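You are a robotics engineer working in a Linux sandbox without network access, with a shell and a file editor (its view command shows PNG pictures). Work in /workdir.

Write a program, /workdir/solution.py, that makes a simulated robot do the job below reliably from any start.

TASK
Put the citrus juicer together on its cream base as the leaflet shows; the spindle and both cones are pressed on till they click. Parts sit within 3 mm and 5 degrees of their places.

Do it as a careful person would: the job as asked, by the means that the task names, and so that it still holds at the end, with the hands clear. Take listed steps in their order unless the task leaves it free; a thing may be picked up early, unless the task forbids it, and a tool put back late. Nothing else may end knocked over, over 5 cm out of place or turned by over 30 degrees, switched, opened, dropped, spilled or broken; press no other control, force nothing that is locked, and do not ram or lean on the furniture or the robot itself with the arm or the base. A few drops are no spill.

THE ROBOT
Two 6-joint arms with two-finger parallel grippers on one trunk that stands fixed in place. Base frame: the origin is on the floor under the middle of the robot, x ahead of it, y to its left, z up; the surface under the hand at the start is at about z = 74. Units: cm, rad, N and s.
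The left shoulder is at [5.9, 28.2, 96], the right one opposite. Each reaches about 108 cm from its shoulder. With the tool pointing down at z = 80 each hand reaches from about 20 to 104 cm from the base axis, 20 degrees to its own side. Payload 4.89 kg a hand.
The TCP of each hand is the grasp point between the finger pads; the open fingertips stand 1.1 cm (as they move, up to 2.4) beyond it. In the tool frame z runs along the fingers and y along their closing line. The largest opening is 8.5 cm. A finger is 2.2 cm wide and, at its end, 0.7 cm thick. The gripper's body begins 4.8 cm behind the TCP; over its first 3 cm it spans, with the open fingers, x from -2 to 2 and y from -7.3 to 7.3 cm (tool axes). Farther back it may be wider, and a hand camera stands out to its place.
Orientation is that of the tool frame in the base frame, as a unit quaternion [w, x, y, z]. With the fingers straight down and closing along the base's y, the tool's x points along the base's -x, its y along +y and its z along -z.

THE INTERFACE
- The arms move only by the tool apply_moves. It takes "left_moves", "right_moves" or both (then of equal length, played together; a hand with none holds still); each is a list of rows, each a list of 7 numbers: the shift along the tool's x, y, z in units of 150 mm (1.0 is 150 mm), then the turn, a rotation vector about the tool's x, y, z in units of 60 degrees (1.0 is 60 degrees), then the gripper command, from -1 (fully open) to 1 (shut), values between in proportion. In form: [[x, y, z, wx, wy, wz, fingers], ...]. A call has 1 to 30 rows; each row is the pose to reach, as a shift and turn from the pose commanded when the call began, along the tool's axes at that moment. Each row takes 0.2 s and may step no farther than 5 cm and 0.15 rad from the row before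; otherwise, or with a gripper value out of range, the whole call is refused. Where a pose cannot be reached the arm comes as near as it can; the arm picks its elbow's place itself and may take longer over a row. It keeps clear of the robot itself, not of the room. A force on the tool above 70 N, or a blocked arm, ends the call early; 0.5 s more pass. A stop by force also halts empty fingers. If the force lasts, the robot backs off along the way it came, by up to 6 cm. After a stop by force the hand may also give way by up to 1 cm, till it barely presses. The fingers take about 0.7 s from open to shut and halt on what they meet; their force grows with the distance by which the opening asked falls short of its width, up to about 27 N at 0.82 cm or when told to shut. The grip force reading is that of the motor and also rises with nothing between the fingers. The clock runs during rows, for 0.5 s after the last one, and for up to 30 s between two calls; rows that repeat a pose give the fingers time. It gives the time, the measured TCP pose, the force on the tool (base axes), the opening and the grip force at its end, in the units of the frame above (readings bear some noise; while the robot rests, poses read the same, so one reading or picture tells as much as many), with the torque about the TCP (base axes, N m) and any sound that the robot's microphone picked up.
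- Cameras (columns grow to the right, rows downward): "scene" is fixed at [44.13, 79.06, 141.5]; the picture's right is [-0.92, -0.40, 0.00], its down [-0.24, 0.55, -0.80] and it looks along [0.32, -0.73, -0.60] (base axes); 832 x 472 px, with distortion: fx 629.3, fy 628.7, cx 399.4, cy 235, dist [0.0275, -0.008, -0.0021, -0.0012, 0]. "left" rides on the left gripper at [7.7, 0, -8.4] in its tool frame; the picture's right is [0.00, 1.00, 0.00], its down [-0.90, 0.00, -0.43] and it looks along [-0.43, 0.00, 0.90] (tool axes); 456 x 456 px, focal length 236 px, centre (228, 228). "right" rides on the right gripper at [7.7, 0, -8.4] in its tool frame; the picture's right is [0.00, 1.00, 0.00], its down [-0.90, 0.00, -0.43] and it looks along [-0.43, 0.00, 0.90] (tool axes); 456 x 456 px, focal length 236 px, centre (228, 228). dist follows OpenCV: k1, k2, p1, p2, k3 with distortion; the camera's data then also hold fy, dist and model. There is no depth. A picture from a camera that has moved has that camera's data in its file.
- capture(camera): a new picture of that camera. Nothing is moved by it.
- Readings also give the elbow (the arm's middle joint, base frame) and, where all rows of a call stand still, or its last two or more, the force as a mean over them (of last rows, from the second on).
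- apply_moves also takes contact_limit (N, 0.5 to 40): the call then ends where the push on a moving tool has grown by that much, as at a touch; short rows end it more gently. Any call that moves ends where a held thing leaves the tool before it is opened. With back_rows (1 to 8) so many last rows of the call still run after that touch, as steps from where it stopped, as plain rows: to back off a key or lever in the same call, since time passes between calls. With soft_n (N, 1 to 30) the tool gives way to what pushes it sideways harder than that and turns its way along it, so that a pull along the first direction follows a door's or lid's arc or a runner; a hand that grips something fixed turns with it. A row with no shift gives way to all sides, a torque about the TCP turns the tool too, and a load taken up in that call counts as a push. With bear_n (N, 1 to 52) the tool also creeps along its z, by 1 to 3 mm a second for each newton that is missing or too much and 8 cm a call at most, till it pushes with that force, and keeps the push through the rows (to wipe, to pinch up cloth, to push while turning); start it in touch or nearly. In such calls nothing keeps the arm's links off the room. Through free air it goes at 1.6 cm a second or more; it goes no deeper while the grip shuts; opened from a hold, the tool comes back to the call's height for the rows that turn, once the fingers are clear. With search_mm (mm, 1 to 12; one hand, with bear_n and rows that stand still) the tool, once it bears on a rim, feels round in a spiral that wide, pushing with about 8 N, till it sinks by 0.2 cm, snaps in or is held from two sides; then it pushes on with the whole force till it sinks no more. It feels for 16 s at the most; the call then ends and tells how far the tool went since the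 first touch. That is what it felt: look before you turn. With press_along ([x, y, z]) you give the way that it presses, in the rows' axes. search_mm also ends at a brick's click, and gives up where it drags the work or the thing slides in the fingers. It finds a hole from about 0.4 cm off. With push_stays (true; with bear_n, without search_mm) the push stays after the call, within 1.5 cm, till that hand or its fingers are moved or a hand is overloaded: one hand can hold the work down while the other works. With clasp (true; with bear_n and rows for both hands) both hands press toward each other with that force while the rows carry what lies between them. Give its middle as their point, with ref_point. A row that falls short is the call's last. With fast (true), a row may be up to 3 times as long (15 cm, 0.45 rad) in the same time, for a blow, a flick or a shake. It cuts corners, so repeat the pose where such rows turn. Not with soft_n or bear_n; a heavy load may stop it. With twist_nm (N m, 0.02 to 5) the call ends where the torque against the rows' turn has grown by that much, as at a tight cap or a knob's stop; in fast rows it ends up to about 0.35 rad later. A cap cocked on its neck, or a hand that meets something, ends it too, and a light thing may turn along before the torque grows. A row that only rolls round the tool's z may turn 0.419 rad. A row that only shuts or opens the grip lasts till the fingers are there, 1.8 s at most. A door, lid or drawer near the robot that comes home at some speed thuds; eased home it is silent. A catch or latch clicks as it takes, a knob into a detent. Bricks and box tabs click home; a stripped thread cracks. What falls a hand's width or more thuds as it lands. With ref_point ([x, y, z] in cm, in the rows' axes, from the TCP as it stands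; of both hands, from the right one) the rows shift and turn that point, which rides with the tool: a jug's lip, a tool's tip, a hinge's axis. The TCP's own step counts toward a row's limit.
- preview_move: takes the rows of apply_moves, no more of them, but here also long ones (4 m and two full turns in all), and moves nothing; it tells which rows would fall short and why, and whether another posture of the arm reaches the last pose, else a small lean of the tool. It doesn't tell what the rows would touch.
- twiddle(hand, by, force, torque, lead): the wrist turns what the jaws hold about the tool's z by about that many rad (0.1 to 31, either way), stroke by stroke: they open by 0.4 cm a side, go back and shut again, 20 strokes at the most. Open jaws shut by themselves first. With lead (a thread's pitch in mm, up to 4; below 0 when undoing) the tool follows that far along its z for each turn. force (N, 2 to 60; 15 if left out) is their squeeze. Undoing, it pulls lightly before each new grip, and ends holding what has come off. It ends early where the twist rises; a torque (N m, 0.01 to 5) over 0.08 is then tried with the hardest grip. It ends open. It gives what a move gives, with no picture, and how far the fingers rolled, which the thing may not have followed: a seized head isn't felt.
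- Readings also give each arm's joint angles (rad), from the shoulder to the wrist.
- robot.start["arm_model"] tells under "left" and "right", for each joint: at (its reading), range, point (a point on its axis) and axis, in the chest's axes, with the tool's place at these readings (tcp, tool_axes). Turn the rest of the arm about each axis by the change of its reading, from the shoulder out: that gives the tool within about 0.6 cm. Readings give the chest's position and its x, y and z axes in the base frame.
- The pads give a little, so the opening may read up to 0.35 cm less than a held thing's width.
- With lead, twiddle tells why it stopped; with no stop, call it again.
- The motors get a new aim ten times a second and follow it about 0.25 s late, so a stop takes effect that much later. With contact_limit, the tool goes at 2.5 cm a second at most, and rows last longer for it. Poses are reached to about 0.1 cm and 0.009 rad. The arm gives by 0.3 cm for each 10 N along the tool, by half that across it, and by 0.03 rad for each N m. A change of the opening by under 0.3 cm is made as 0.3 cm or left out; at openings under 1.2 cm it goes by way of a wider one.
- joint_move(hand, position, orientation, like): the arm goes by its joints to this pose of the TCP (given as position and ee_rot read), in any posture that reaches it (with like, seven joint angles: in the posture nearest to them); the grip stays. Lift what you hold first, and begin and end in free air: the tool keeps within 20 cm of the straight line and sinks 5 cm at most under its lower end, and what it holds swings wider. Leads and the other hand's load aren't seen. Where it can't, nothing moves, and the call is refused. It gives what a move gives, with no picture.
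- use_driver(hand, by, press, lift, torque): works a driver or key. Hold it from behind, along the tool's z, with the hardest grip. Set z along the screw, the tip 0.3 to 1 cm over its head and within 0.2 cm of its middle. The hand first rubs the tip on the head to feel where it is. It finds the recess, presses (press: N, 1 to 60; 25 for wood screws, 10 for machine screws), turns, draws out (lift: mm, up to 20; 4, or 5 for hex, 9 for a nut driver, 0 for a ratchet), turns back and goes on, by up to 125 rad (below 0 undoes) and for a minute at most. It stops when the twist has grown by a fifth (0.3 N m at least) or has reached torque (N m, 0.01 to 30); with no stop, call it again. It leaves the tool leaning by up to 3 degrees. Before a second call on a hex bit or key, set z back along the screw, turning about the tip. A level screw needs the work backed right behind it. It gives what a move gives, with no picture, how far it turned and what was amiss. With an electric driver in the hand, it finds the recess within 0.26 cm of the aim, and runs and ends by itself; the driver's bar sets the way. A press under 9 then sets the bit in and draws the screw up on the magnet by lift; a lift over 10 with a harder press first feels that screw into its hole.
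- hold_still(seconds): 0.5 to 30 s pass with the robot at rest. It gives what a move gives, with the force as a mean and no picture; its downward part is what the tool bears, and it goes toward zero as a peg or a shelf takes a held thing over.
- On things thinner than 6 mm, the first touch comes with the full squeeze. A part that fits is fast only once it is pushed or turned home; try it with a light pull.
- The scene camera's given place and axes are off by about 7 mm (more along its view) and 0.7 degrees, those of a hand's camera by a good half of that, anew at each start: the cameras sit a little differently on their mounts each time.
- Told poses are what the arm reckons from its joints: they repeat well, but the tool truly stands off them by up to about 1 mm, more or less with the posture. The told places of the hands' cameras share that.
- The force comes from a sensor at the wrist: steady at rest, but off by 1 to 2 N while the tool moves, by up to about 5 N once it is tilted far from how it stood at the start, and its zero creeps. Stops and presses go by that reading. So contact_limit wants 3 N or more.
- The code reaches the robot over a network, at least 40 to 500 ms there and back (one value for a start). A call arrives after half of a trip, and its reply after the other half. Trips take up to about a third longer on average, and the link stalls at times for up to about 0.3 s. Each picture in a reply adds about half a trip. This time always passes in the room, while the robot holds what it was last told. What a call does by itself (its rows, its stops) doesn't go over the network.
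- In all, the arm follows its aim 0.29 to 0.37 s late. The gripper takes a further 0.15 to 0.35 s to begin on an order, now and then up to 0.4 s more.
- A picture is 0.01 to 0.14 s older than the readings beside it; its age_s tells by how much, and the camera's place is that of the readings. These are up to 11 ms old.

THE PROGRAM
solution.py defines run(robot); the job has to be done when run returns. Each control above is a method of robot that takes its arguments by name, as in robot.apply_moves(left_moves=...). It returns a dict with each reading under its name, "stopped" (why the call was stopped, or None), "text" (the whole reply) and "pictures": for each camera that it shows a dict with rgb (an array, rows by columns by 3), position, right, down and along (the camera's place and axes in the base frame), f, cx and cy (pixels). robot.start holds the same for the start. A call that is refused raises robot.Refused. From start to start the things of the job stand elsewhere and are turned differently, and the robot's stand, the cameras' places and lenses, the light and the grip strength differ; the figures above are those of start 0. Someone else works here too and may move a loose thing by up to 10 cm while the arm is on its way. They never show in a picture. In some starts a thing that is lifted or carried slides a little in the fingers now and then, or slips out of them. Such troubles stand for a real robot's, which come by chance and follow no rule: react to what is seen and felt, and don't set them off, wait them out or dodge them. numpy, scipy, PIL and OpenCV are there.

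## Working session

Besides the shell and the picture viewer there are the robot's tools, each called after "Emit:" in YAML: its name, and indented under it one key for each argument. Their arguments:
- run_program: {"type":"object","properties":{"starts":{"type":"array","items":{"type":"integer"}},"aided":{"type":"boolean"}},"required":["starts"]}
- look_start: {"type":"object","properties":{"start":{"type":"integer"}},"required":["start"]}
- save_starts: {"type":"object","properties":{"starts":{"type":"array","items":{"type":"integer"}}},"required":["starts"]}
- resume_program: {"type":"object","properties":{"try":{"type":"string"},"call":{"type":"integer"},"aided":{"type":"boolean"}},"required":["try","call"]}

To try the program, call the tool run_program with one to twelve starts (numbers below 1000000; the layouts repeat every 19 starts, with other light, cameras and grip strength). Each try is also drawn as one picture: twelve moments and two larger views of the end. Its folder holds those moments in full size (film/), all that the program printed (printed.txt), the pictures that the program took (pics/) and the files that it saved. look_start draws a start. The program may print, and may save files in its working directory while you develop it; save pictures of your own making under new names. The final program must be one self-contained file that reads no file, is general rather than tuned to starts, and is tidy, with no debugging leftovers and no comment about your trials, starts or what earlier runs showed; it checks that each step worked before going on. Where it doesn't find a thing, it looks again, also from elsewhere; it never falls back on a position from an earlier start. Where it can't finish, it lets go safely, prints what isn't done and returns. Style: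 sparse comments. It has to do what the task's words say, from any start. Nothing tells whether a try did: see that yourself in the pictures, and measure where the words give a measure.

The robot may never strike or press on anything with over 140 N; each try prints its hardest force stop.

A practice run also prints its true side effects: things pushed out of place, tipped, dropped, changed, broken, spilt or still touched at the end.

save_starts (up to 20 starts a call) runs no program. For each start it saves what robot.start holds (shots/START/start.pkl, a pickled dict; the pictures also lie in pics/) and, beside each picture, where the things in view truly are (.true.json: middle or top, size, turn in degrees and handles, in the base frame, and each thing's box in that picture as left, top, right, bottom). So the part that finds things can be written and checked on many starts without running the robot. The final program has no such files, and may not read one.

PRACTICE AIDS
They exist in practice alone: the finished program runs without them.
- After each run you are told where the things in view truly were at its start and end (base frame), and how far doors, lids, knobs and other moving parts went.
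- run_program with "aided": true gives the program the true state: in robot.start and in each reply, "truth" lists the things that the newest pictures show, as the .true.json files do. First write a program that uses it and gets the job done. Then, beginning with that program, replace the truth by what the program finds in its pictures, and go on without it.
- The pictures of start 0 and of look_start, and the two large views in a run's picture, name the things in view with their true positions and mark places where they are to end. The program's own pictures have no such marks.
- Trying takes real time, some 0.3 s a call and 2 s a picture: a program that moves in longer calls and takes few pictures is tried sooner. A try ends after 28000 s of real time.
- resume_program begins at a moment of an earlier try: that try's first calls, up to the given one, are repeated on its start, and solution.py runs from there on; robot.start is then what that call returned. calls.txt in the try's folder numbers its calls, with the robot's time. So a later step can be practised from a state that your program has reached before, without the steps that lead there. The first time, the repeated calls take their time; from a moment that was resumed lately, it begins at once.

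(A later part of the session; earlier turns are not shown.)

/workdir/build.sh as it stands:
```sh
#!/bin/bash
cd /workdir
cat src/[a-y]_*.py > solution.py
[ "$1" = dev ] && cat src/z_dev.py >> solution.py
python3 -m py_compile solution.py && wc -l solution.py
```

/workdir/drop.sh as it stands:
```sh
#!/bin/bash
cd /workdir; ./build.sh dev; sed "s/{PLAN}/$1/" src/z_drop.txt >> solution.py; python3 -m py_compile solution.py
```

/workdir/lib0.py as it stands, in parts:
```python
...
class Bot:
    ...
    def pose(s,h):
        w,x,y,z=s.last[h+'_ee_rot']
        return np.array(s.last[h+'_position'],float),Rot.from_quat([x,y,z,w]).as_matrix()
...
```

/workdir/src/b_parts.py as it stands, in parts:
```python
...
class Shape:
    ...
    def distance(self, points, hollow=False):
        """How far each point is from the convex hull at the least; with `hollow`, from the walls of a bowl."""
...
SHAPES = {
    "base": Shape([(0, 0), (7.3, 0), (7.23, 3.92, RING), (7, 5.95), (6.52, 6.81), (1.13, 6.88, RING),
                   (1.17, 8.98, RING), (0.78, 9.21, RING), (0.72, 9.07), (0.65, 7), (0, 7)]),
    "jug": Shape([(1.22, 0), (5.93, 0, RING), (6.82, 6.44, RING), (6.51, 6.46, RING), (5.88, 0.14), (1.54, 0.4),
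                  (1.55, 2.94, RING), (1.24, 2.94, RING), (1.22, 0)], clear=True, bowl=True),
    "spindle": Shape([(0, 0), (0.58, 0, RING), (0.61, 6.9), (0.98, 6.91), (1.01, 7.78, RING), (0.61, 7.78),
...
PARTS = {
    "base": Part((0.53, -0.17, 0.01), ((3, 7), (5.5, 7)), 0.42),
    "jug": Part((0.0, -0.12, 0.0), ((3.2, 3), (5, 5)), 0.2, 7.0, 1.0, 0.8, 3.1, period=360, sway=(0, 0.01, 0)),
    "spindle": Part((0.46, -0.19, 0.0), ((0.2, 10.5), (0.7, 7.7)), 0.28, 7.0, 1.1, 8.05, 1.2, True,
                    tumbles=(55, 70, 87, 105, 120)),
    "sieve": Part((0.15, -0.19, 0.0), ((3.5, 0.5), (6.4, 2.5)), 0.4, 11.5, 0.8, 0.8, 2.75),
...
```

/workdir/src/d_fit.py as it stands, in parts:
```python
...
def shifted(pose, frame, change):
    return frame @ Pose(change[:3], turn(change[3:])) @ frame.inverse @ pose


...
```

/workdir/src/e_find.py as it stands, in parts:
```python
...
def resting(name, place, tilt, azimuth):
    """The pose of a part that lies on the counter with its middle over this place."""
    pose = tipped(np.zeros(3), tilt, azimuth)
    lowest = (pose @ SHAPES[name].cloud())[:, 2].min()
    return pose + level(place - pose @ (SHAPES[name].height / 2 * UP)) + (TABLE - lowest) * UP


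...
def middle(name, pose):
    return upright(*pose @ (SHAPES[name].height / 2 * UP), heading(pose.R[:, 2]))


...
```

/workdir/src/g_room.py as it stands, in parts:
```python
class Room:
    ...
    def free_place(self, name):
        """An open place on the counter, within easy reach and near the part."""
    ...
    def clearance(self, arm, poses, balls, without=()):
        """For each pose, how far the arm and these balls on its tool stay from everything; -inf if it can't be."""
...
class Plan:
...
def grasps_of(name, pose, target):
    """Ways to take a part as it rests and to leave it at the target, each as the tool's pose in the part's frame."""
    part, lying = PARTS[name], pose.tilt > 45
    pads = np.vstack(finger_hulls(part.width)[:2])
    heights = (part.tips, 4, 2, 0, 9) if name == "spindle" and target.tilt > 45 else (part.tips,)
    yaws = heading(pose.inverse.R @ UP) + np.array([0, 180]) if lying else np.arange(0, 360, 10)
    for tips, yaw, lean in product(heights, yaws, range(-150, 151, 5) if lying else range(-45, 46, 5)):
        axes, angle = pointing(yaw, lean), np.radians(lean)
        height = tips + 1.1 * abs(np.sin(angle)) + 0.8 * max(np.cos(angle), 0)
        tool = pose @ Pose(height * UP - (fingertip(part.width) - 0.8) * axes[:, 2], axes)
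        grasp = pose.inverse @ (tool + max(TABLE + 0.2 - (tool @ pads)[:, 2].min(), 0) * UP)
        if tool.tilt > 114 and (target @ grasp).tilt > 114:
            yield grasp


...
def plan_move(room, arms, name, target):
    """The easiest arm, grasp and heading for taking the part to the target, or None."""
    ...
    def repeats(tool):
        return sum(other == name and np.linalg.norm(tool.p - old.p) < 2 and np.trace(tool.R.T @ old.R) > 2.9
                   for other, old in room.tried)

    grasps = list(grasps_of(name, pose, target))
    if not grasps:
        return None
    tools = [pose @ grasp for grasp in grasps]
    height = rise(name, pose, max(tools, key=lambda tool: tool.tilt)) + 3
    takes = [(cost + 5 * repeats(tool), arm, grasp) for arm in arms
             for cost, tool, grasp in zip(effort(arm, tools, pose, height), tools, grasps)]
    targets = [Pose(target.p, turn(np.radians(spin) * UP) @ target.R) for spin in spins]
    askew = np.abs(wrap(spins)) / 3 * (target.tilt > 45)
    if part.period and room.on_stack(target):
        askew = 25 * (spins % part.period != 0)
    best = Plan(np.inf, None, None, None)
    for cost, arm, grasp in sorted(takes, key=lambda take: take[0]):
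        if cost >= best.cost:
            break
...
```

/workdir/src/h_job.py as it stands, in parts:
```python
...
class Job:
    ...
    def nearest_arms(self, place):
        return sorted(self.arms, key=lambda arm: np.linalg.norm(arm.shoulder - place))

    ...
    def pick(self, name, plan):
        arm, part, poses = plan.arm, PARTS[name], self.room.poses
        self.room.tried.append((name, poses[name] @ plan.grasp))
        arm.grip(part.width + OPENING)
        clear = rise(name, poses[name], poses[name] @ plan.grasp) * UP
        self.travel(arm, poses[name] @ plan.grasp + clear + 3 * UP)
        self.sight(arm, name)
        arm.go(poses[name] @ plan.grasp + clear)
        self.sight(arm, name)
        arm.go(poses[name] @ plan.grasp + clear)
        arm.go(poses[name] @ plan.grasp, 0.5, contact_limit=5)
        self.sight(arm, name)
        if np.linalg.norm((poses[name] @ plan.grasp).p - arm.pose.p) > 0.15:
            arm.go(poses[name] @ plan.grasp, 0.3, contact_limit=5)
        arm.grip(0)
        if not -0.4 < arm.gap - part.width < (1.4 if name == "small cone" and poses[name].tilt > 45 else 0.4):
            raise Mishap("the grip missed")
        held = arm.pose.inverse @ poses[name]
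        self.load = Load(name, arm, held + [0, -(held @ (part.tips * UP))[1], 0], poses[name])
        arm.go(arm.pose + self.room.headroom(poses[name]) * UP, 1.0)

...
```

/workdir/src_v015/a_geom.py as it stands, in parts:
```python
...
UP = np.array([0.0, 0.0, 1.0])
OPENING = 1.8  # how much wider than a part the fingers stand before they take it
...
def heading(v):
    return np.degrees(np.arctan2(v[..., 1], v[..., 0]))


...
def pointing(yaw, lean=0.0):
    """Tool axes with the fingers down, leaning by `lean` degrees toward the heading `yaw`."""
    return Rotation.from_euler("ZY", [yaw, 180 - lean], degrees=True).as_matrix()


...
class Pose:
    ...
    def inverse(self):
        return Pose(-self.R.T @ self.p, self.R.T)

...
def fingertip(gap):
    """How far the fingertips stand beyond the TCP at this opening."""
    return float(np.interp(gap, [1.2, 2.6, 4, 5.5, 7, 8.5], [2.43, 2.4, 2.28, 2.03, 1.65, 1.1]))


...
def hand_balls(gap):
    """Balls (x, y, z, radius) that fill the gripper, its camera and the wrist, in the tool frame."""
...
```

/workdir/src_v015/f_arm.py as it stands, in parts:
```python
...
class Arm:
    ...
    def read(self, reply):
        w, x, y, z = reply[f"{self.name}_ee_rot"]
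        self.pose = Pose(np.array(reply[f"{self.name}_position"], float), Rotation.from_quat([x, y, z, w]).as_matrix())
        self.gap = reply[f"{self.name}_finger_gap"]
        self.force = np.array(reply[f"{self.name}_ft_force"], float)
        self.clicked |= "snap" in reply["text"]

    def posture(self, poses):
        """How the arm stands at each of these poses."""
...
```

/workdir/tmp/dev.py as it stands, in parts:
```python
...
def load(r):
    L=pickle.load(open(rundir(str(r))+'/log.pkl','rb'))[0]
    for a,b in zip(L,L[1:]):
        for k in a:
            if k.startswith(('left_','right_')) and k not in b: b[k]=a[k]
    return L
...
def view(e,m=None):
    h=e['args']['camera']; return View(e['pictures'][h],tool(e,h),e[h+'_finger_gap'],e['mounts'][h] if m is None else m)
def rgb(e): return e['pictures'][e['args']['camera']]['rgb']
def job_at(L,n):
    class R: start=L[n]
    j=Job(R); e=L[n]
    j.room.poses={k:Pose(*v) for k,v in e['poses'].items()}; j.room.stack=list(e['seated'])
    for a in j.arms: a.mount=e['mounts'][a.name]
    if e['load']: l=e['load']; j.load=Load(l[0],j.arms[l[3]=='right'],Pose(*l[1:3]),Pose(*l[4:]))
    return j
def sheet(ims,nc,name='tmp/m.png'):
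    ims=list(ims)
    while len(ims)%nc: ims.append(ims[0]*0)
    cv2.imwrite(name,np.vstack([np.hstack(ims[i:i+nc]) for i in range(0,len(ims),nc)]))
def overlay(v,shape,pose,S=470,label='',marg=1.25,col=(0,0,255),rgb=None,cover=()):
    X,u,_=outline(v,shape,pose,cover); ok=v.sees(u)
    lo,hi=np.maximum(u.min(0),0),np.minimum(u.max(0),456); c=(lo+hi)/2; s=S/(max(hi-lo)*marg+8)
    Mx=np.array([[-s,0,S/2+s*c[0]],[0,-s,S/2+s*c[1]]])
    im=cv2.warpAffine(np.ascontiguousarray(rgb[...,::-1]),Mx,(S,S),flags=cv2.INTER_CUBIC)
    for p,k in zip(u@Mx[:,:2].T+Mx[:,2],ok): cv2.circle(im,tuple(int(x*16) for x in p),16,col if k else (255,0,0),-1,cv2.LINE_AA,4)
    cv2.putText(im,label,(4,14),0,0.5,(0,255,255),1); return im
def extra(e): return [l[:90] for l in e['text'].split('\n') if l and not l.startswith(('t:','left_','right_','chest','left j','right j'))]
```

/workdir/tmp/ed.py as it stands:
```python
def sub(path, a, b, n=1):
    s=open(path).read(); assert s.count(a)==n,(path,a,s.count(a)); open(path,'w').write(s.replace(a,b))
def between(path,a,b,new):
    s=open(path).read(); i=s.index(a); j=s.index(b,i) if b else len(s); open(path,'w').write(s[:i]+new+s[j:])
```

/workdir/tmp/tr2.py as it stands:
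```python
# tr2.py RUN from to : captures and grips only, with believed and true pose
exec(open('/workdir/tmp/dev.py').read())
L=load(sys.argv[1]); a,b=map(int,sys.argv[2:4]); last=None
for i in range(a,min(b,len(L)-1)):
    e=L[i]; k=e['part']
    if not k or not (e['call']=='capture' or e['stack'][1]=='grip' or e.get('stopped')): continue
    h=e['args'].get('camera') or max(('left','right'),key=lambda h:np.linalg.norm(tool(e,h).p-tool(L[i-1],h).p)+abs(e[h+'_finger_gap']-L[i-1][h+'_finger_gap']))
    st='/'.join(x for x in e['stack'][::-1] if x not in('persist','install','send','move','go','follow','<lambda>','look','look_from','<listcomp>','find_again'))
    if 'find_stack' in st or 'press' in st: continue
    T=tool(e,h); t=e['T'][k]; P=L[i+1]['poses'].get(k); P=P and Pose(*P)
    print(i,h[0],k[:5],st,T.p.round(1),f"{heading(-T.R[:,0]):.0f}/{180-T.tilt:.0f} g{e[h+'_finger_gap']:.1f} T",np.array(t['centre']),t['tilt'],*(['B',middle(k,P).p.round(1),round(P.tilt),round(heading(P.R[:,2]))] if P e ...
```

```bash
cd /workdir && cat > tmp/t1.py <<'E'
exec(open('tmp/dev.py').read())
L=load('018_start36'); 
n=[e['n'] for e in L if e['call']=='capture' and 'examine' in e['stack']][-2:]
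print(n); j=job_at(L,len(L)-5); r=j.room
for k,p in r.poses.items(): print(k,p.p,round(p.tilt),round(heading(p.R[:,2])))
print(L[-1]['T']['large cone'])
ims=[overlay(view(L[i]),SHAPES['large cone'],r.poses['large cone'],marg=3.5,rgb=rgb(L[i])) for i in n]
sheet(ims,2)
name='large cone'; pose=r.poses[name]; balls=hand_balls(PARTS[name].width+OPENING)
for tilt in (0,20,35,pose.tilt):
    place=r.free_place(name); toward=heading(j.nearest_arms(place)[0].shoulder-place)
    t=resting(name,place,tilt,toward); G=list(grasps_of(name,pose,t))
    for a in j.arms:
        if G: print(tilt,a.name,len(G),np.round(r.clearance(a,[pose@g for g in G],balls,(name,)),1).max())
E
timeout 300 python3 tmp/t1.py
```

```text
[665, 668]
base [80.35  5.13 73.92] 0 0
sieve [80.38  5.13 85.42] 0 0
basket [80.37  5.11 86.22] 0 0
lid [103.14 -32.97  74.  ] 0 0
block [75.08 40.42 74.  ] 0 0
paddle [80.36  5.13 86.92] 0 0
jug [80.38  5.08 80.92] 0 0
spindle [80.35  5.13 80.92] 0 0
small cone [80.35  5.13 90.22] 0 0
large cone [73.5  -3.39 74.  ] 0 0
{'name': 'large cone', 'centre': [73.5, -3.8, 76.2], 'size': [5.6, 5.6, 5.6], 'yaw': 85.0, 'tilt': 132, 'foot_top_z': [72.0, 80.4]}
0 left 684 3.6
0 right 684 3.6
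20 left 684 3.6
20 right 684 3.6
35 left 622 3.6
35 right 622 3.6
0.0 left 684 3.6
0.0 right 684 3.6
```

View /workdir/tmp/m.png

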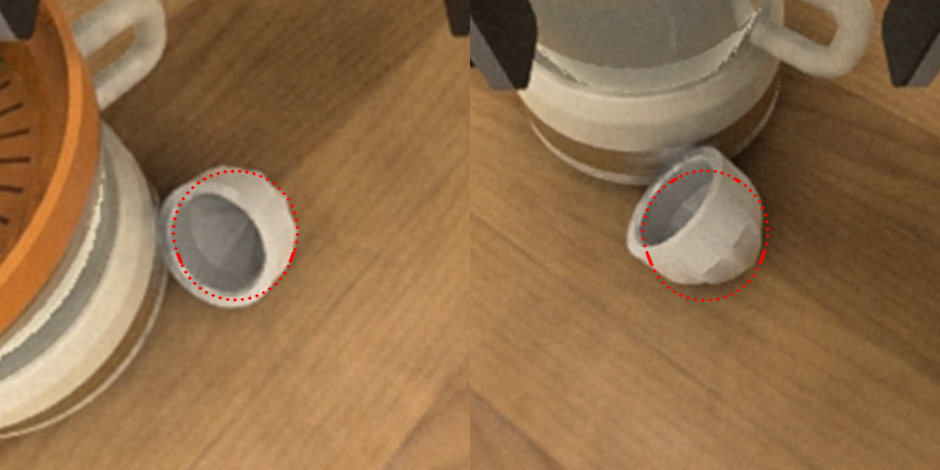

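```bash
cd /workdir && cat > tmp/t1.py <<'E'
exec(open('tmp/dev.py').read())
L=load('018_start36'); 
n=[e['n'] for e in L if e['call']=='capture' and 'examine' in e['stack']][-2:]
print(n); j=job_at(L,len(L)-1); r=j.room
_,r.clutter,r.counter=pickle.load(open('runs/018_start36/log.pkl','rb'))
for k,p in r.poses.items(): print(k,p.p,round(p.tilt),round(heading(p.R[:,2])))
ims=[overlay(view(L[i]),SHAPES['large cone'],r.poses['large cone'],marg=3.5,rgb=rgb(L[i])) for i in n]
sheet(ims,2)
name='large cone'; pose=r.poses[name]; balls=hand_balls(PARTS[name].width+OPENING)
for tilt in (0,20,35,pose.tilt):
    place=r.free_place(name); toward=heading(j.nearest_arms(place)[0].shoulder-place)
    t=resting(name,place,tilt,toward); G=list(grasps_of(name,pose,t))
    for a in j.arms:
        if G: print(tilt,a.name,len(G),np.round(r.clearance(a,[pose@g for g in G],balls,(name,)),1))
E
timeout 300 python3 tmp/t1.py
```

```text
[665, 668]
base [80.35  5.13 73.92] 0 0
sieve [80.38  5.13 85.42] 0 0
basket [80.37  5.11 86.22] 0 0
lid [103.14 -32.97  74.  ] 0 0
block [75.08 40.42 74.  ] 0 0
paddle [80.36  5.13 86.92] 0 0
jug [80.38  5.08 80.92] 0 0
spindle [80.35  5.13 80.92] 0 0
small cone [80.35  5.13 90.22] 0 0
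large cone [73.22 -1.85 78.02] 132 -81
20 left 8 [-inf -inf -inf -inf -inf -inf -inf -inf]
20 right 8 [-0.2 -inf -inf -inf  0.2  0.1 -0.  -0.2]
35 left 14 [-1.4 -inf -inf -inf -inf -inf -inf -inf -inf -inf -inf -inf -inf -1.4]
35 right 14 [-1.4 -0.9 -0.5 -0.2 -inf -inf -inf  0.2  0.1 -0.  -0.2 -0.5 -0.9 -1.4]
132.47120278938218 left 34 [-2.3 -2.2 -1.9 -2.  -1.8 -1.9 -1.8 -2.2 -2.2 -1.9 -1.4 -inf -inf -inf -inf -inf -inf -inf -inf -inf -inf -inf -inf -1.4 -1.9 -2.2 -2.2 -1.8 -1.9 -1.8 -2.
 -1.9 -2.2 -2.3]
132.47120278938218 right 34 [-2.3 -2.2 -1.9 -2.  -1.8 -1.9 -1.8 -2.2 -2.2 -1.9 -1.4 -0.9 -0.5 -0.2 -inf -inf -inf  0.2  0.1 -0.  -0.2 -0.5 -0.9 -1.4 -1.9 -2.2 -2.2 -1.8 -1.9 -1.8 -2.
 -1.9 -2.2 -2.3]
```

View /workdir/tmp/m.png

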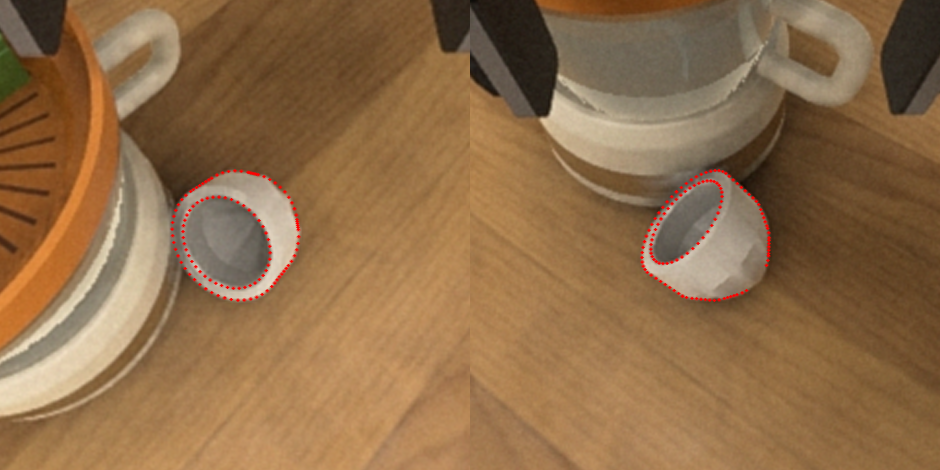

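```bash
cd /workdir && cat > tmp/t2.py <<'E'
exec(open('tmp/ed.py').read())
sub('src/g_room.py','''    for tips, yaw, lean in product(heights, yaws, range(-150, 151, 5) if lying else range(-45, 46, 5)):
        axes, angle = pointing(yaw, lean), np.radians(lean)
        height = tips + 1.1 * abs(np.sin(angle)) + 0.8 * max(np.cos(angle), 0)
        tool = pose @ Pose(height * UP - (fingertip(part.width) - 0.8) * axes[:, 2], axes)
''','''    skews = (0, 0.3, -0.3, 0.6, -0.6) if lying and name != "spindle" else (0,)
    for tips, yaw, lean, skew in product(heights, yaws, range(-150, 151, 5) if lying else range(-45, 46, 5), skews):
        axes, angle = pointing(yaw, lean), np.radians(lean)
        height = tips + 1.1 * abs(np.sin(angle)) + 0.8 * max(np.cos(angle), 0)
        tool = pose @ Pose(height * UP - (fingertip(part.width) - 0.8) * axes[:, 2], axes)
        tool = shifted(tool, middle(name, pose), np.r_[0, 0, 0, skew * UP])
''')
sub('src/g_room.py','''    takes = [(cost + 5 * repeats(tool), arm, grasp) for arm in arms
''','''    takes = [(cost + 5 * repeats(tool) + 150 * abs(grasp.R[2, 1]), arm, grasp) for arm in arms
''')
sub('src/h_job.py','''(1.4 if name == "small cone" and poses[name].tilt > 45 else 0.4)''','''(1.4 if poses[name].tilt > 45 else 0.4)''')
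E
python3 tmp/t2.py; cat > tmp/t1.py <<'E'
exec(open('tmp/dev.py').read())
import time
L=load('018_start36'); 
j=job_at(L,len(L)-1); r=j.room
_,r.clutter,r.counter=pickle.load(open('runs/018_start36/log.pkl','rb'))
name='large cone'; pose=r.poses[name]; balls=hand_balls(PARTS[name].width+OPENING)
for tilt in (0,20,35,pose.tilt):
    place=r.free_place(name); toward=heading(j.nearest_arms(place)[0].shoulder-place)
    t=resting(name,place,tilt,toward); t0=time.time(); p=plan_move(r,j.arms,name,t)
    print(tilt,time.time()-t0,p and (p.cost,p.arm.name,p.grasp.R[2,1],(pose@p.grasp).tilt,(p.target@p.grasp).tilt,r.clearance(p.arm,[pose@p.grasp],balls,(name,))))
E
timeout 300 python3 tmp/t1.py; grep -n "large cone\|put" runs/018_start36/calls.txt | head -3; python3 tmp/tr2.py 018_start36 440 480 | cut -c1-150 | tail -32
```

```text
0 0.03450751304626465 None
20 0.05967092514038086 None
35 0.11713910102844238 (np.float64(141.95989094302007), 'right', np.float64(-0.4164897740647453), np.float64(132.52879721061785), np.float64(121.88016727117898), array([2.15]))
132.47120278938218 0.2158339023590088 (np.float64(117.80890360076658), 'right', np.float64(-0.4164897740647453), np.float64(152.52879721061785), np.float64(153.8010069923858), array([0.44]))
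447 r large find [ 84. -10. 108.] 20/15 g8.5 T [73.5 -3.8 76.2] 132 B [73.4 -2.8 76.8] 0 0 
450 r large find/examine [73.3 -2.8 93.8] -10/1 g8.5 T [73.5 -3.8 76.2] 132 B [73.4 -2.8 76.8] 0 0 
453 r large find/examine [73.4 -2.8 91.8] 70/0 g8.5 T [73.5 -3.8 76.2] 132 
467 r large find [ 80.6 -17.1 108. ] 55/15 g8.5 T [73.5 -3.8 76.2] 132 B [73.5 -3.9 76.3] 127 -83 
470 r large find/examine [73.5 -3.8 91.3] 24/0 g8.5 T [73.5 -3.8 76.2] 132 B [73.5 -3.9 76.3] 127 -83 
473 r large find/examine [73.5 -3.8 93.2] 105/0 g8.5 T [73.5 -3.8 76.2] 132 
```

```bash
cd /workdir && ./drop.sh "{'spindle':((0.3,1.2),8),'large cone':((0.6,1.2),20),'small cone':((0.6,1.2),20,2)}"; python3 tmp/tr2.py 018_start36 290 400 | cut -c1-170 | grep small | head -50
```

```text
1376 solution.py
293 l small find/examine [67.6  1.3 92.7] -108/0 g8.5 T [67.7  1.6 75.9] 117 B [67.6  1.3 76. ] 112 142 
296 l small find/examine [67.5  1.4 88.7] -28/0 g8.5 T [67.7  1.6 75.9] 117 B [67.6  1.7 76.1] 110 142 
297 l small put_on/pick/grip [67.5  1.4 88.7] -29/0 g6.1 T [67.7  1.6 75.9] 117 B [67.6  1.7 76.1] 110 142 
300 l small put_on/pick/sight [66.9  2.2 85.8] -38/45 g6.1 T [67.7  1.6 75.9] 117 B [67.5  1.8 76. ] 114 141 
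302 l small put_on/pick/sight [66.7  2.4 82.8] -39/49 g6.1 T [67.7  1.6 75.9] 117 B [67.6  1.7 76. ] 116 142 
304 l small put_on/pick [66.8  2.4 77.8] -38/52 g6.1 T [67.7  1.6 75.9] 117 STOP
314 l small find [ 59.9   6.  112. ] 0/0 g8.5 T [67.7  1.6 75.9] 117 B [68.6  1.  75.9] 0 0 
317 l small find/examine [68.7  1.  92.6] -73/0 g8.5 T [67.7  1.6 75.9] 117 B [68.6  1.  75.9] 0 0 
320 l small find/examine [68.6  1.  88.6] 7/0 g8.5 T [67.7  1.6 75.9] 117 B [67.7  1.6 76. ] 117 141 
321 r small put_on/put_aside/pick/grip [ 45. -52. 106.] -10/0 g6.1 T [67.7  1.6 75.9] 117 B [67.7  1.6 76. ] 117 141 
326 r small put_on/put_aside/pick/sight [67.3  2.  86. ] -39/32 g6.1 T [67.7  1.6 75.9] 117 B [67.5  1.6 76. ] 118 141 
328 r small put_on/put_aside/pick/sight [67.1  1.9 83. ] -39/32 g6.1 T [67.7  1.6 75.9] 117 B [67.5  1.6 75.8] 118 142 
331 r small put_on/put_aside/pick/sight [67.1  1.9 77.2] -38/33 g6.1 T [67.7  1.6 75.9] 117 B [67.6  1.6 75.8] 118 140 
332 r small put_on/put_aside/pick/grip [67.1  1.9 77.2] -38/33 g4.3 T [67.7  1.5 75.9] 117 B [67.6  1.6 75.8] 118 140 
337 r small put_on/put_aside/bring/bring [69.1 -9.8 82. ] -38/65 g4.3 T [68.1 -8.9 81.5] 20 B [68.  -8.8 81.2] 20 138 
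340 r small put_on/put_aside/set_down/lower [69.2 -9.7 77.1] -39/65 g4.3 T [68.2 -8.9 76.6] 16 B [68.1 -8.8 76.7] 20 138 STOP
341 r small put_on/put_aside/set_down/release/grip [69.2 -9.8 77.1] -39/65 g5.8 T [68.6 -9.7 75.8] 0 B [68.1 -8.8 76.7] 20 138 
357 r small put_on/put_aside/find/grip [ 80.4 -17.  108. ] 55/15 g8.5 T [68.6 -9.7 75.8] 0 
358 r small put_on/put_aside/find [ 80.4 -17.  108. ] 55/15 g8.5 T [68.6 -9.7 75.8] 0 B [68.6 -9.9 75.9] 0 0 
361 r small put_on/put_aside/find/examine [68.6 -9.8 88.6] 22/0 g8.5 T [68.6 -9.7 75.8] 0 B [68.6 -9.9 75.9] 0 0 
363 r small put_on/put_aside/find/examine [68.6 -9.8 88.6] 102/0 g8.5 T [68.6 -9.7 75.8] 0 B [68.6 -9.9 75.9] 0 0 
368 l small put_on [80.3  5.2 98.1] -20/0 g8.5 T [68.6 -9.7 75.8] 0 B [68.6 -9.9 75.9] 0 0 
369 l small put_on/pick/grip [80.4  5.2 98.1] -20/0 g6.1 T [68.6 -9.7 75.8] 0 B [68.6 -9.9 75.9] 0 0 
372 l small put_on/pick/sight [68.6 -9.9 84.4] -30/0 g6.1 T [68.6 -9.7 75.8] 0 B [68.7 -9.7 75.9] 0 0 
374 l small put_on/pick/sight [68.6 -9.7 81.4] -30/0 g6.1 T [68.6 -9.7 75.8] 0 B [68.6 -9.7 75.9] 0 0 
377 l small put_on/pick/sight [68.7 -9.8 76.6] -30/0 g6.1 T [68.6 -9.7 75.8] 0 B [68.6 -9.7 75.9] 0 0 
378 l small put_on/pick/grip [68.7 -9.8 76.7] -30/0 g4.4 T [68.6 -9.8 75.9] 0 B [68.6 -9.7 75.9] 0 0 
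382 l small put_on/bring/bring [80.4  5.  97. ] -20/0 g4.4 T [80.3  5.  96.2] 0 B [80.3  5.  96.3] 0 -25 
384 l small put_on/lower [80.3  5.1 93.1] -20/1 g4.4 T [80.2  5.1 92.3] 0 B [80.3  5.  96.3] 0 -25 STOP
394 l small put_on/release/grip [80.4  5.1 93. ] -20/1 g5.9 T [80.3  5.1 92.2] 0 B [80.3  5.1 92.1] 0 0 
396 l small put_on/inspect [80.3  5.1 98.2] -20/1 g5.9 T [80.3  5.1 92.2] 0 B [80.3  5.1 92.1] 0 0 
```

Emit:
run_program:
  starts: [36]
  aided: true

```text
start 36: the program ran to its end; ended at 940 s after 472 calls; force stops 0; side effects: none; picture: runs/019_start36/film.png
truly, at the start (base frame, cm): juicer base middle [80.3, 5.1, 78.6], turned -93.0 degrees; juice jug middle [90.0, 38.5, 77.2], turned 81.0 degrees; fine sieve middle [80.5, 22.5, 75.2], turned -90.0 degrees; pulp basket middle [82.8, -14.6, 75.7], turned -86.0 degrees; pulp paddle middle [75.7, -35.5, 75.6], turned 0.0 degrees; dome lid middle [103.2, -32.9, 79.0], turned -116.0 degrees; drive spindle middle [75.1, 40.4, 80.0], turned -80.0 degrees; small cone middle [66.5, -7.9, 75.8], turned -84.0 degrees; large cone middle [61.5, 4.1, 76.8], turned -131.0 degrees; spindle block middle [75.1, 40.4, 75.7], turned -80.0 degrees
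truly, at the end (base frame, cm): juicer base middle [80.3, 5.1, 78.6], turned -93.0 degrees; juice jug middle [80.2, 2.9, 84.2], turned -93.0 degrees; fine sieve middle [80.2, 5.1, 86.7], turned -110.0 degrees; pulp basket middle [80.2, 5.1, 88.0], turned -96.0 degrees; pulp paddle middle [81.2, 5.7, 88.7], turned 36.0 degrees; dome lid middle [80.2, 5.0, 93.9], turned -95.0 degrees; small cone middle [80.3, 5.1, 92.2], turned -110.0 degrees; large cone middle [80.3, 5.1, 93.4], turned 38.0 degrees; spindle block middle [75.1, 40.4, 75.7], turned -79.0 degrees
jug: it is not where it was
spindle: dev drop
spindle: there is no clear way
small cone: dev drop
small cone: dev drop
large cone: dev drop
```

```bash
cd /workdir && cat > tmp/t1.py <<'E'
exec(open('tmp/dev.py').read())
L=load('018_start36')
for n in (303,304,305): print(n,L[n]['left_position'],L[n]['left_ft_force'],L[n]['left_moment'],extra(L[n]),L[n]['T']['juicer base'] if 0 else L[n]['T']['base']['centre'])
j=job_at(L,303); r=j.room; a=j.arms[0]; a.read(L[304]); print(a.pose.p,a.pose.R)
B=hand_balls(6.1); P=a.posture([a.pose]); pts=np.vstack([a.pose@B[:,:3],P.balls[0]]); rad=np.r_[B[:,3],a.GIRTHS]
for k,p in r.poses.items():
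    d=SHAPES[k].distance(p.inverse@pts,True)-rad; print(k,d.argmin(),d.min().round(2),end='; ')
print((pts[:,2]-rad-74).round(1))
E
python3 tmp/t1.py;  python3 tmp/tr2.py 019_start36 70 150 | cut -c1-170 | grep spind | head -40
```

```text
303 [66.81, 2.39, 82.68] [0.4, 1.3, -0.4] [0.0, 0.03, -0.11] [] [80.3, 5.1, 78.6]
304 [66.83, 2.38, 77.78] [0.4, 1.4, -0.9] [-0.05, -0.01, -0.11] ['stopped in row 12 (left hand): the force on the tool changed by as much as was asked; the '] [80.3, 5.1, 78.6]
305 [66.81, 2.31, 109.93] [0.3, 0.6, -1.0] [0.01, -0.03, -0.04] [] [80.3, 5.1, 78.6]
[66.83  2.38 77.78] [[-0.49  0.62  0.62]
 [ 0.38  0.79 -0.49]
 [-0.79 -0.   -0.62]]
base 0 2.39; large cone 12 0.59; sieve 4 7.19; basket 4 7.95; lid 6 41.09; block 23 18.97; paddle 4 8.91; jug 0 5.03; spindle 0 9.69; small cone 6 0.49; [ 2.9  1.9  2.6  3.3  4.   6.2  2.9  2.   2.6  3.4  4.   6.2  5.6 11.4  4.8  0.8  6.6  8.9 11.6 14.3 10.3  5.   5.   5.  12.3 18.9 26.5]
91 l spind put_on [80.4  5.1 94.4] -20/5 g4.7 T [75.1 40.4 80. ] 0 B [75.1 40.4 80. ] 0 0 
92 l spind put_on/pick/grip [80.4  5.1 94.4] -20/5 g3.0 T [75.1 40.4 80. ] 0 B [75.1 40.4 80. ] 0 0 
95 l spind put_on/pick/sight [75.  40.5 92.3] 10/0 g3.0 T [75.1 40.4 80. ] 0 B [75.1 40.4 80. ] 0 -56 
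97 l spind put_on/pick/sight [75.1 40.4 89.4] 10/1 g3.0 T [75.1 40.4 80. ] 0 B [75.1 40.4 80. ] 0 -59 
100 l spind put_on/pick/sight [75.2 40.4 85.1] 10/0 g3.0 T [75.1 40.4 80. ] 0 B [75.1 40.4 80. ] 0 35 
101 l spind put_on/pick/grip [75.2 40.4 85.1] 10/0 g1.2 T [75.1 40.3 80.1] 1 B [75.1 40.4 80. ] 0 35 
105 l spind put_on/bring/grip [ 75.1  40.4 100.4] 10/4 g2.2 T [71.1 43.2 77.1] 115 B [75.1 40.4 80. ] 0 35 
106 l spind put_on/bring/grip [ 75.1  40.4 100.4] 10/4 g0.0 T [55.9 33.1 74.9] 87 B [75.4 40.2 95.3] 4 138 
107 l spind free_hands/grip [ 75.1  40.4 100.4] 10/4 g1.5 T [54.4 30.  74.9] 87 B [75.4 40.2 95.3] 4 138 
118 l spind find [ 80.4  23.  108.1] 36/15 g8.5 T [54.4 30.  74.9] 87 B [105.3  -1.3  75.9] 105 -76 
123 l spind find [ 62.5  28.9 112. ] 35/8 g8.5 T [54.4 30.  74.9] 87 B [54.2 29.9 74.9] 87 160 
126 l spind find/examine [54.2 29.9 86. ] -19/0 g8.5 T [54.4 30.  74.9] 87 B [54.2 29.9 74.9] 87 160 
128 l spind find/examine [54.2 29.9 86. ] 61/0 g8.5 T [54.4 30.  74.9] 87 B [54.3 30.  74.9] 87 160 
133 r spind put_on [79.1  4.7 94.7] 24/30 g8.5 T [54.4 30.  74.9] 87 B [54.3 30.  74.9] 87 160 
134 r spind put_on/pick/grip [79.1  4.7 94.7] 24/30 g3.0 T [54.4 30.  74.9] 87 
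146 l spind find [ 56.5  12.9 112. ] -35/0 g8.5 T [54.4 30.  74.9] 87 B [54.  29.8 76. ] 103 155 
149 l spind find/examine [54.1 29.8 87. ] -89/0 g8.5 T [54.4 30.  74.9] 87 B [54.  29.8 76. ] 103 155 
```

```bash
cd /workdir && ./drop.sh "{'sieve':((0.9,2.0),3),'basket':((0.9,2.0),3),'paddle':((0.9,2.0),3),'lid':((0.9,2.0),3)}"
```

```text
1376 solution.py
```

Emit:
run_program:
  starts: [28,29,30,31,32,33]
  aided: true

```text
start 28: the program ran to its end; ended at 701 s after 314 calls; force stops 0; side effects: none; picture: runs/020_start28/film.png
truly, at the start (base frame, cm): juicer base middle [80.4, 9.6, 78.6], turned -85.0 degrees; juice jug middle [93.6, 46.2, 77.2], turned 100.0 degrees; fine sieve middle [69.1, 27.4, 75.2], turned 90.0 degrees; pulp basket middle [80.9, -10.9, 75.7], turned -98.0 degrees; pulp paddle middle [65.0, -24.7, 75.6], turned 70.0 degrees; dome lid middle [90.3, -32.3, 79.0], turned -13.0 degrees; drive spindle middle [69.7, 42.5, 80.0], turned -96.0 degrees; small cone middle [95.3, -2.1, 75.8], turned 59.0 degrees; large cone middle [102.6, 12.7, 76.8], turned -4.0 degrees; spindle block middle [69.7, 42.5, 75.7], turned -96.0 degrees
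truly, at the end (base frame, cm): juicer base middle [80.4, 9.6, 78.6], turned -85.0 degrees; juice jug middle [80.3, 7.4, 84.2], turned -92.0 degrees; fine sieve middle [80.4, 9.5, 86.7], turned 86.0 degrees; pulp basket middle [80.7, 7.1, 92.2], turned -97.0 degrees; pulp paddle middle [65.0, -24.7, 75.6], turned 70.0 degrees; dome lid middle [90.3, -32.3, 79.0], turned -13.0 degrees; drive spindle middle [80.4, 9.6, 86.5], turned -116.0 degrees; small cone middle [95.3, -2.1, 75.8], turned 59.0 degrees; large cone middle [64.5, -1.6, 76.8], turned -9.0 degrees; spindle block middle [69.7, 42.5, 75.7], turned -96.0 degrees
sieve: dev drop
basket: dev drop
Stopped: the basket is not to be found. Not put on: basket, paddle, small cone, large cone, lid.

start 29: the program ran to its end; ended at 1134 s after 491 calls; force stops 0; side effects: none; picture: runs/020_start29/film.png
truly, at the start (base frame, cm): juicer base middle [71.7, -1.4, 78.6], turned -88.0 degrees; juice jug middle [89.3, 40.3, 77.2], turned -134.0 degrees; fine sieve middle [66.0, 18.0, 75.2], turned -86.0 degrees; pulp basket middle [72.8, -19.6, 75.7], turned 171.0 degrees; pulp paddle middle [93.9, -13.4, 75.6], turned 166.0 degrees; dome lid middle [91.4, -29.4, 79.0], turned -83.0 degrees; drive spindle middle [67.7, 31.4, 80.0], turned -113.0 degrees; small cone middle [88.8, 0.2, 75.8], turned 161.0 degrees; large cone middle [78.9, 21.8, 76.8], turned 165.0 degrees; spindle block middle [67.7, 31.4, 75.7], turned -113.0 degrees
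truly, at the end (base frame, cm): juicer base middle [71.7, -1.4, 78.6], turned -88.0 degrees; juice jug middle [71.7, -3.6, 84.2], turned -90.0 degrees; fine sieve middle [71.7, -1.4, 86.7], turned -102.0 degrees; pulp basket middle [71.6, -1.3, 88.0], turned -129.0 degrees; pulp paddle middle [70.7, -0.9, 88.7], turned 150.0 degrees; dome lid middle [76.5, -2.0, 92.7], turned -63.0 degrees; large cone middle [71.7, -1.4, 93.4], turned 157.0 degrees; spindle block middle [67.7, 31.4, 75.7], turned -113.0 degrees
sieve: it slipped out of the hand
sieve: stopped in row 6 (right hand): the force on the tool changed by as much as was asked; the commanded pose now lies on the row's line, as far along as the tool got
basket: dev drop
paddle: dev drop
lid: dev drop
Stopped: the lid is not to be found. Not put on: lid.

start 30: the program ran to its end; ended at 5721 s after 1698 calls; force stops 0; side effects: none; picture: runs/020_start30/film.png
truly, at the start (base frame, cm): juicer base middle [75.0, 4.9, 78.6], turned -89.0 degrees; juice jug middle [89.2, 43.6, 77.2], turned 120.0 degrees; fine sieve middle [67.6, 25.1, 75.2], turned 88.0 degrees; pulp basket middle [69.1, -12.3, 75.7], turned 78.0 degrees; pulp paddle middle [75.6, -29.1, 75.6], turned -179.0 degrees; dome lid middle [92.0, -24.0, 79.0], turned -94.0 degrees; drive spindle middle [72.5, 38.4, 80.0], turned -94.0 degrees; small cone middle [96.3, 5.2, 75.8], turned -19.0 degrees; large cone middle [92.9, -3.1, 76.8], turned 85.0 degrees; spindle block middle [72.5, 38.4, 75.7], turned -94.0 degrees
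truly, at the end (base frame, cm): 
small cone: it is not where it was
jug: it slipped out of the hand
sieve: dev drop
sieve: stopped in row 6 (left hand): the force on the tool changed by as much as was asked; the commanded pose now lies on the row's line, as far along as the tool got
sieve: stopped in row 6 (left hand): the force on the tool changed by as much as was asked; the commanded pose now lies on the row's line, as far along as the tool got
sieve: it is not where it was
sieve: stopped in row 6 (left hand): the force on the tool changed by as much as was asked; the commanded pose now lies on the row's line, as far along as the tool got
sieve: it is not where it was
sieve: stopped in row 6 (left hand): the force on the tool changed by as much as was asked; the commanded pose now lies on the row's line, as far along as the tool got
sieve: it is not where it was
sieve: stopped in row 6 (left hand): the force on the tool changed by as much as was asked; the commanded pose now lies on the row's line, as far along as the tool got
sieve: it is not where it was
sieve: stopped in row 6 (left hand): the force on the tool changed by as much as was asked; the commanded pose now lies on the row's line, as far along as the tool got
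sieve: stopped in row 6 (left hand): the force on the tool changed by as much as was asked; the commanded pose now lies on the row's line, as far along as the tool got
sieve: stopped in row 6 (left hand): the force on the tool changed by as much as was asked; the commanded pose now lies on the row's line, as far along as the tool got
sieve: stopped in row 6 (left hand): the force on the tool changed by as much as was asked; the commanded pose now lies on the row's line, as far along as the tool got
Stopped: the sieve would not go on. Not put on: sieve, basket, paddle, small cone, large cone, lid.

start 31: the program ran to its end; ended at 809 s after 302 calls; force stops 0; side effects: none; picture: runs/020_start31/film.png
truly, at the start (base frame, cm): juicer base middle [66.8, -5.8, 78.6], turned -179.0 degrees; juice jug middle [86.4, 25.1, 77.2], turned 98.0 degrees; fine sieve middle [67.4, 12.7, 75.2], turned 180.0 degrees; pulp basket middle [69.0, -22.5, 75.7], turned 1.0 degrees; pulp paddle middle [63.0, -39.6, 75.6], turned 26.0 degrees; dome lid middle [79.1, -46.7, 79.0], turned 90.0 degrees; drive spindle middle [60.5, 25.7, 80.0], turned -113.0 degrees; small cone middle [88.1, -6.9, 75.8], turned -173.0 degrees; large cone middle [79.2, 4.1, 76.8], turned 92.0 degrees; spindle block middle [60.5, 25.7, 75.7], turned -113.0 degrees
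truly, at the end (base frame, cm): juicer base middle [66.8, -5.8, 78.6], turned -179.0 degrees; juice jug middle [66.8, -8.0, 84.2], turned -92.0 degrees; pulp basket middle [71.4, -23.1, 75.7], turned 63.0 degrees; pulp paddle middle [63.0, -39.6, 75.6], turned 26.0 degrees; dome lid middle [79.1, -46.7, 79.0], turned 90.0 degrees; small cone middle [88.1, -6.9, 75.8], turned -173.0 degrees; large cone middle [79.2, 4.1, 76.8], turned 92.0 degrees; spindle block middle [60.5, 25.7, 75.7], turned -113.0 degrees
sieve: dev drop
basket: dev drop
Stopped: the basket is not to be found. Not put on: basket, paddle, small cone, large cone, lid.

start 32: the program ran to its end; ended at 821 s after 408 calls; force stops 0; side effects: none; picture: runs/020_start32/film.png
truly, at the start (base frame, cm): juicer base middle [76.0, 0.0, 78.6], turned -90.0 degrees; juice jug middle [88.3, 39.1, 77.2], turned 162.0 degrees; fine sieve middle [71.3, 17.3, 75.2], turned -171.0 degrees; pulp basket middle [63.5, -17.4, 75.7], turned 89.0 degrees; pulp paddle middle [79.2, -29.2, 75.6], turned -67.0 degrees; dome lid middle [96.7, -33.7, 79.0], turned 105.0 degrees; drive spindle middle [65.8, 30.9, 80.0], turned -93.0 degrees; small cone middle [93.3, -7.0, 75.8], turned -17.0 degrees; large cone middle [92.0, 12.2, 76.8], turned -137.0 degrees; spindle block middle [65.8, 30.9, 75.7], turned -93.0 degrees
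truly, at the end (base frame, cm): juicer base middle [76.0, 0.0, 78.6], turned -90.0 degrees; juice jug middle [76.0, -2.2, 84.2], turned -90.0 degrees; fine sieve middle [76.1, 0.0, 86.7], turned 180.0 degrees; pulp basket middle [76.0, 0.0, 88.0], turned 101.0 degrees; pulp paddle middle [77.5, -6.3, 89.5], turned -71.0 degrees; dome lid middle [96.7, -33.7, 79.0], turned 105.0 degrees; drive spindle middle [76.0, 0.0, 86.5], turned -113.0 degrees; small cone middle [93.3, -7.0, 75.8], turned -17.0 degrees; large cone middle [92.0, 12.2, 76.8], turned -137.0 degrees; spindle block middle [65.8, 30.9, 75.7], turned -93.0 degrees
jug: it is not where it was
sieve: dev drop
basket: dev drop
paddle: dev drop
Stopped: the paddle is not to be found. Not put on: paddle, small cone, large cone, lid.

start 33: the program ran to its end; ended at 4029 s after 1293 calls; force stops 0; side effects: none; picture: runs/020_start33/film.png
truly, at the start (base frame, cm): juicer base middle [69.6, 4.7, 78.6], turned -179.0 degrees; juice jug middle [87.4, 43.5, 77.2], turned 102.0 degrees; fine sieve middle [84.1, 22.8, 75.2], turned -110.0 degrees; pulp basket middle [65.9, -16.4, 75.7], turned 3.0 degrees; pulp paddle middle [63.6, -31.9, 75.6], turned 37.0 degrees; dome lid middle [91.0, -18.2, 79.0], turned -85.0 degrees; drive spindle middle [62.4, 26.9, 80.0], turned -103.0 degrees; small cone middle [94.3, 3.9, 75.8], turned 99.0 degrees; large cone middle [84.8, -2.5, 76.8], turned -91.0 degrees; spindle block middle [62.4, 26.9, 75.7], turned -103.0 degrees
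truly, at the end (base frame, cm): juicer base middle [69.6, 4.7, 78.6], turned -179.0 degrees; juice jug middle [69.5, 2.5, 84.2], turned -91.0 degrees; fine sieve middle [88.0, 23.4, 75.2], turned 10.0 degrees; pulp basket middle [65.9, -16.4, 75.7], turned 3.0 degrees; pulp paddle middle [63.6, -31.9, 75.6], turned 37.0 degrees; dome lid middle [91.0, -18.2, 79.0], turned -85.0 degrees; drive spindle middle [69.6, 4.7, 86.5], turned -123.0 degrees; small cone middle [94.3, 3.9, 75.8], turned 99.0 degrees; large cone middle [84.8, -2.5, 76.8], turned -91.0 degrees; spindle block middle [62.4, 26.9, 75.7], turned -103.0 degrees
sieve: dev drop
sieve: it is not where it was
sieve: it is not where it was
sieve: it is not where it was
sieve: it is not where it was
sieve: it is not where it was
sieve: stopped in row 6 (left hand): the force on the tool changed by as much as was asked; the commanded pose now lies on the row's line, as far along as the tool got
sieve: it is not where it was
sieve: it is not where it was
sieve: it is not where it was
sieve: it is not where it was
Stopped: the sieve is not to be found. Not put on: sieve, basket, paddle, small cone, large cone, lid.
```

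```bash
cd /workdir && cat > tmp/t1.py <<'E'
exec(open('tmp/dev.py').read())
ims=[]
for s,part in ((28,'basket'),(29,'lid'),(30,'sieve'),(31,'basket'),(32,'paddle'),(33,'sieve')):
    L=load(f'020_start{s}')
    k=[e['n'] for e in L if e['part']==part and e['stack'][:3]==['send','grip','bring']]
    k=k[0]; t=L[k]['load'][3]; print(s,part,'drop at',k,L[k][t+'_position'],'base',L[k]['T']['base']['centre'])
    c=[e for e in L[k:] if e['call']=='capture']
    for e in c[:2]:
        T=e['T'][part]; print('  ',e['n'],e['stack'][1:3],T['centre'],T['tilt']); im=rgb(e)[::-1,::-1,::-1].copy(); cv2.putText(im,f"{s} {e['n']}",(4,20),0,0.7,(0,255,255),2); ims.append(cv2.resize(im,(380,380)))
    del L,c
sheet(ims,4)
E
timeout 500 python3 tmp/t1.py
```

```text
28 basket drop at 195 [80.14, 7.4, 97.83] base [80.4, 9.6, 78.6]
   202 ['look_from', 'find_stack'] [80.7, 7.1, 92.2] 43
   204 ['look_from', 'find_stack'] [80.7, 7.1, 92.2] 43
29 lid drop at 388 [74.29, -5.14, 109.8] base [71.7, -1.4, 78.6]
   395 ['look_from', 'find_stack'] [76.5, -2.0, 92.7] 45
   397 ['look_from', 'find_stack'] [76.5, -2.0, 92.7] 45
30 sieve drop at 163 [73.13, 10.45, 97.69] base [75.0, 4.9, 78.6]
   170 ['look_from', 'find_stack'] [70.3, 25.0, 75.2] 180
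   172 ['look_from', 'find_stack'] [70.3, 25.0, 75.2] 180
31 basket drop at 181 [67.89, -14.95, 97.74] base [66.8, -5.8, 78.6]
   188 ['look_from', 'find_stack'] [71.4, -23.1, 75.7] 180
   190 ['look_from', 'find_stack'] [71.4, -23.1, 75.7] 180
32 paddle drop at 260 [76.69, -5.64, 99.21] base [76.0, 0.0, 78.6]
   267 ['look_from', 'find_stack'] [77.5, -6.3, 89.5] 12
   269 ['look_from', 'find_stack'] [77.5, -6.3, 89.5] 12
33 sieve drop at 114 [73.61, 9.75, 97.63] base [69.6, 4.7, 78.6]
   121 ['look_from', 'find_stack'] [88.0, 23.5, 75.2] 180
   123 ['look_from', 'find_stack'] [88.0, 23.5, 75.2] 180
```

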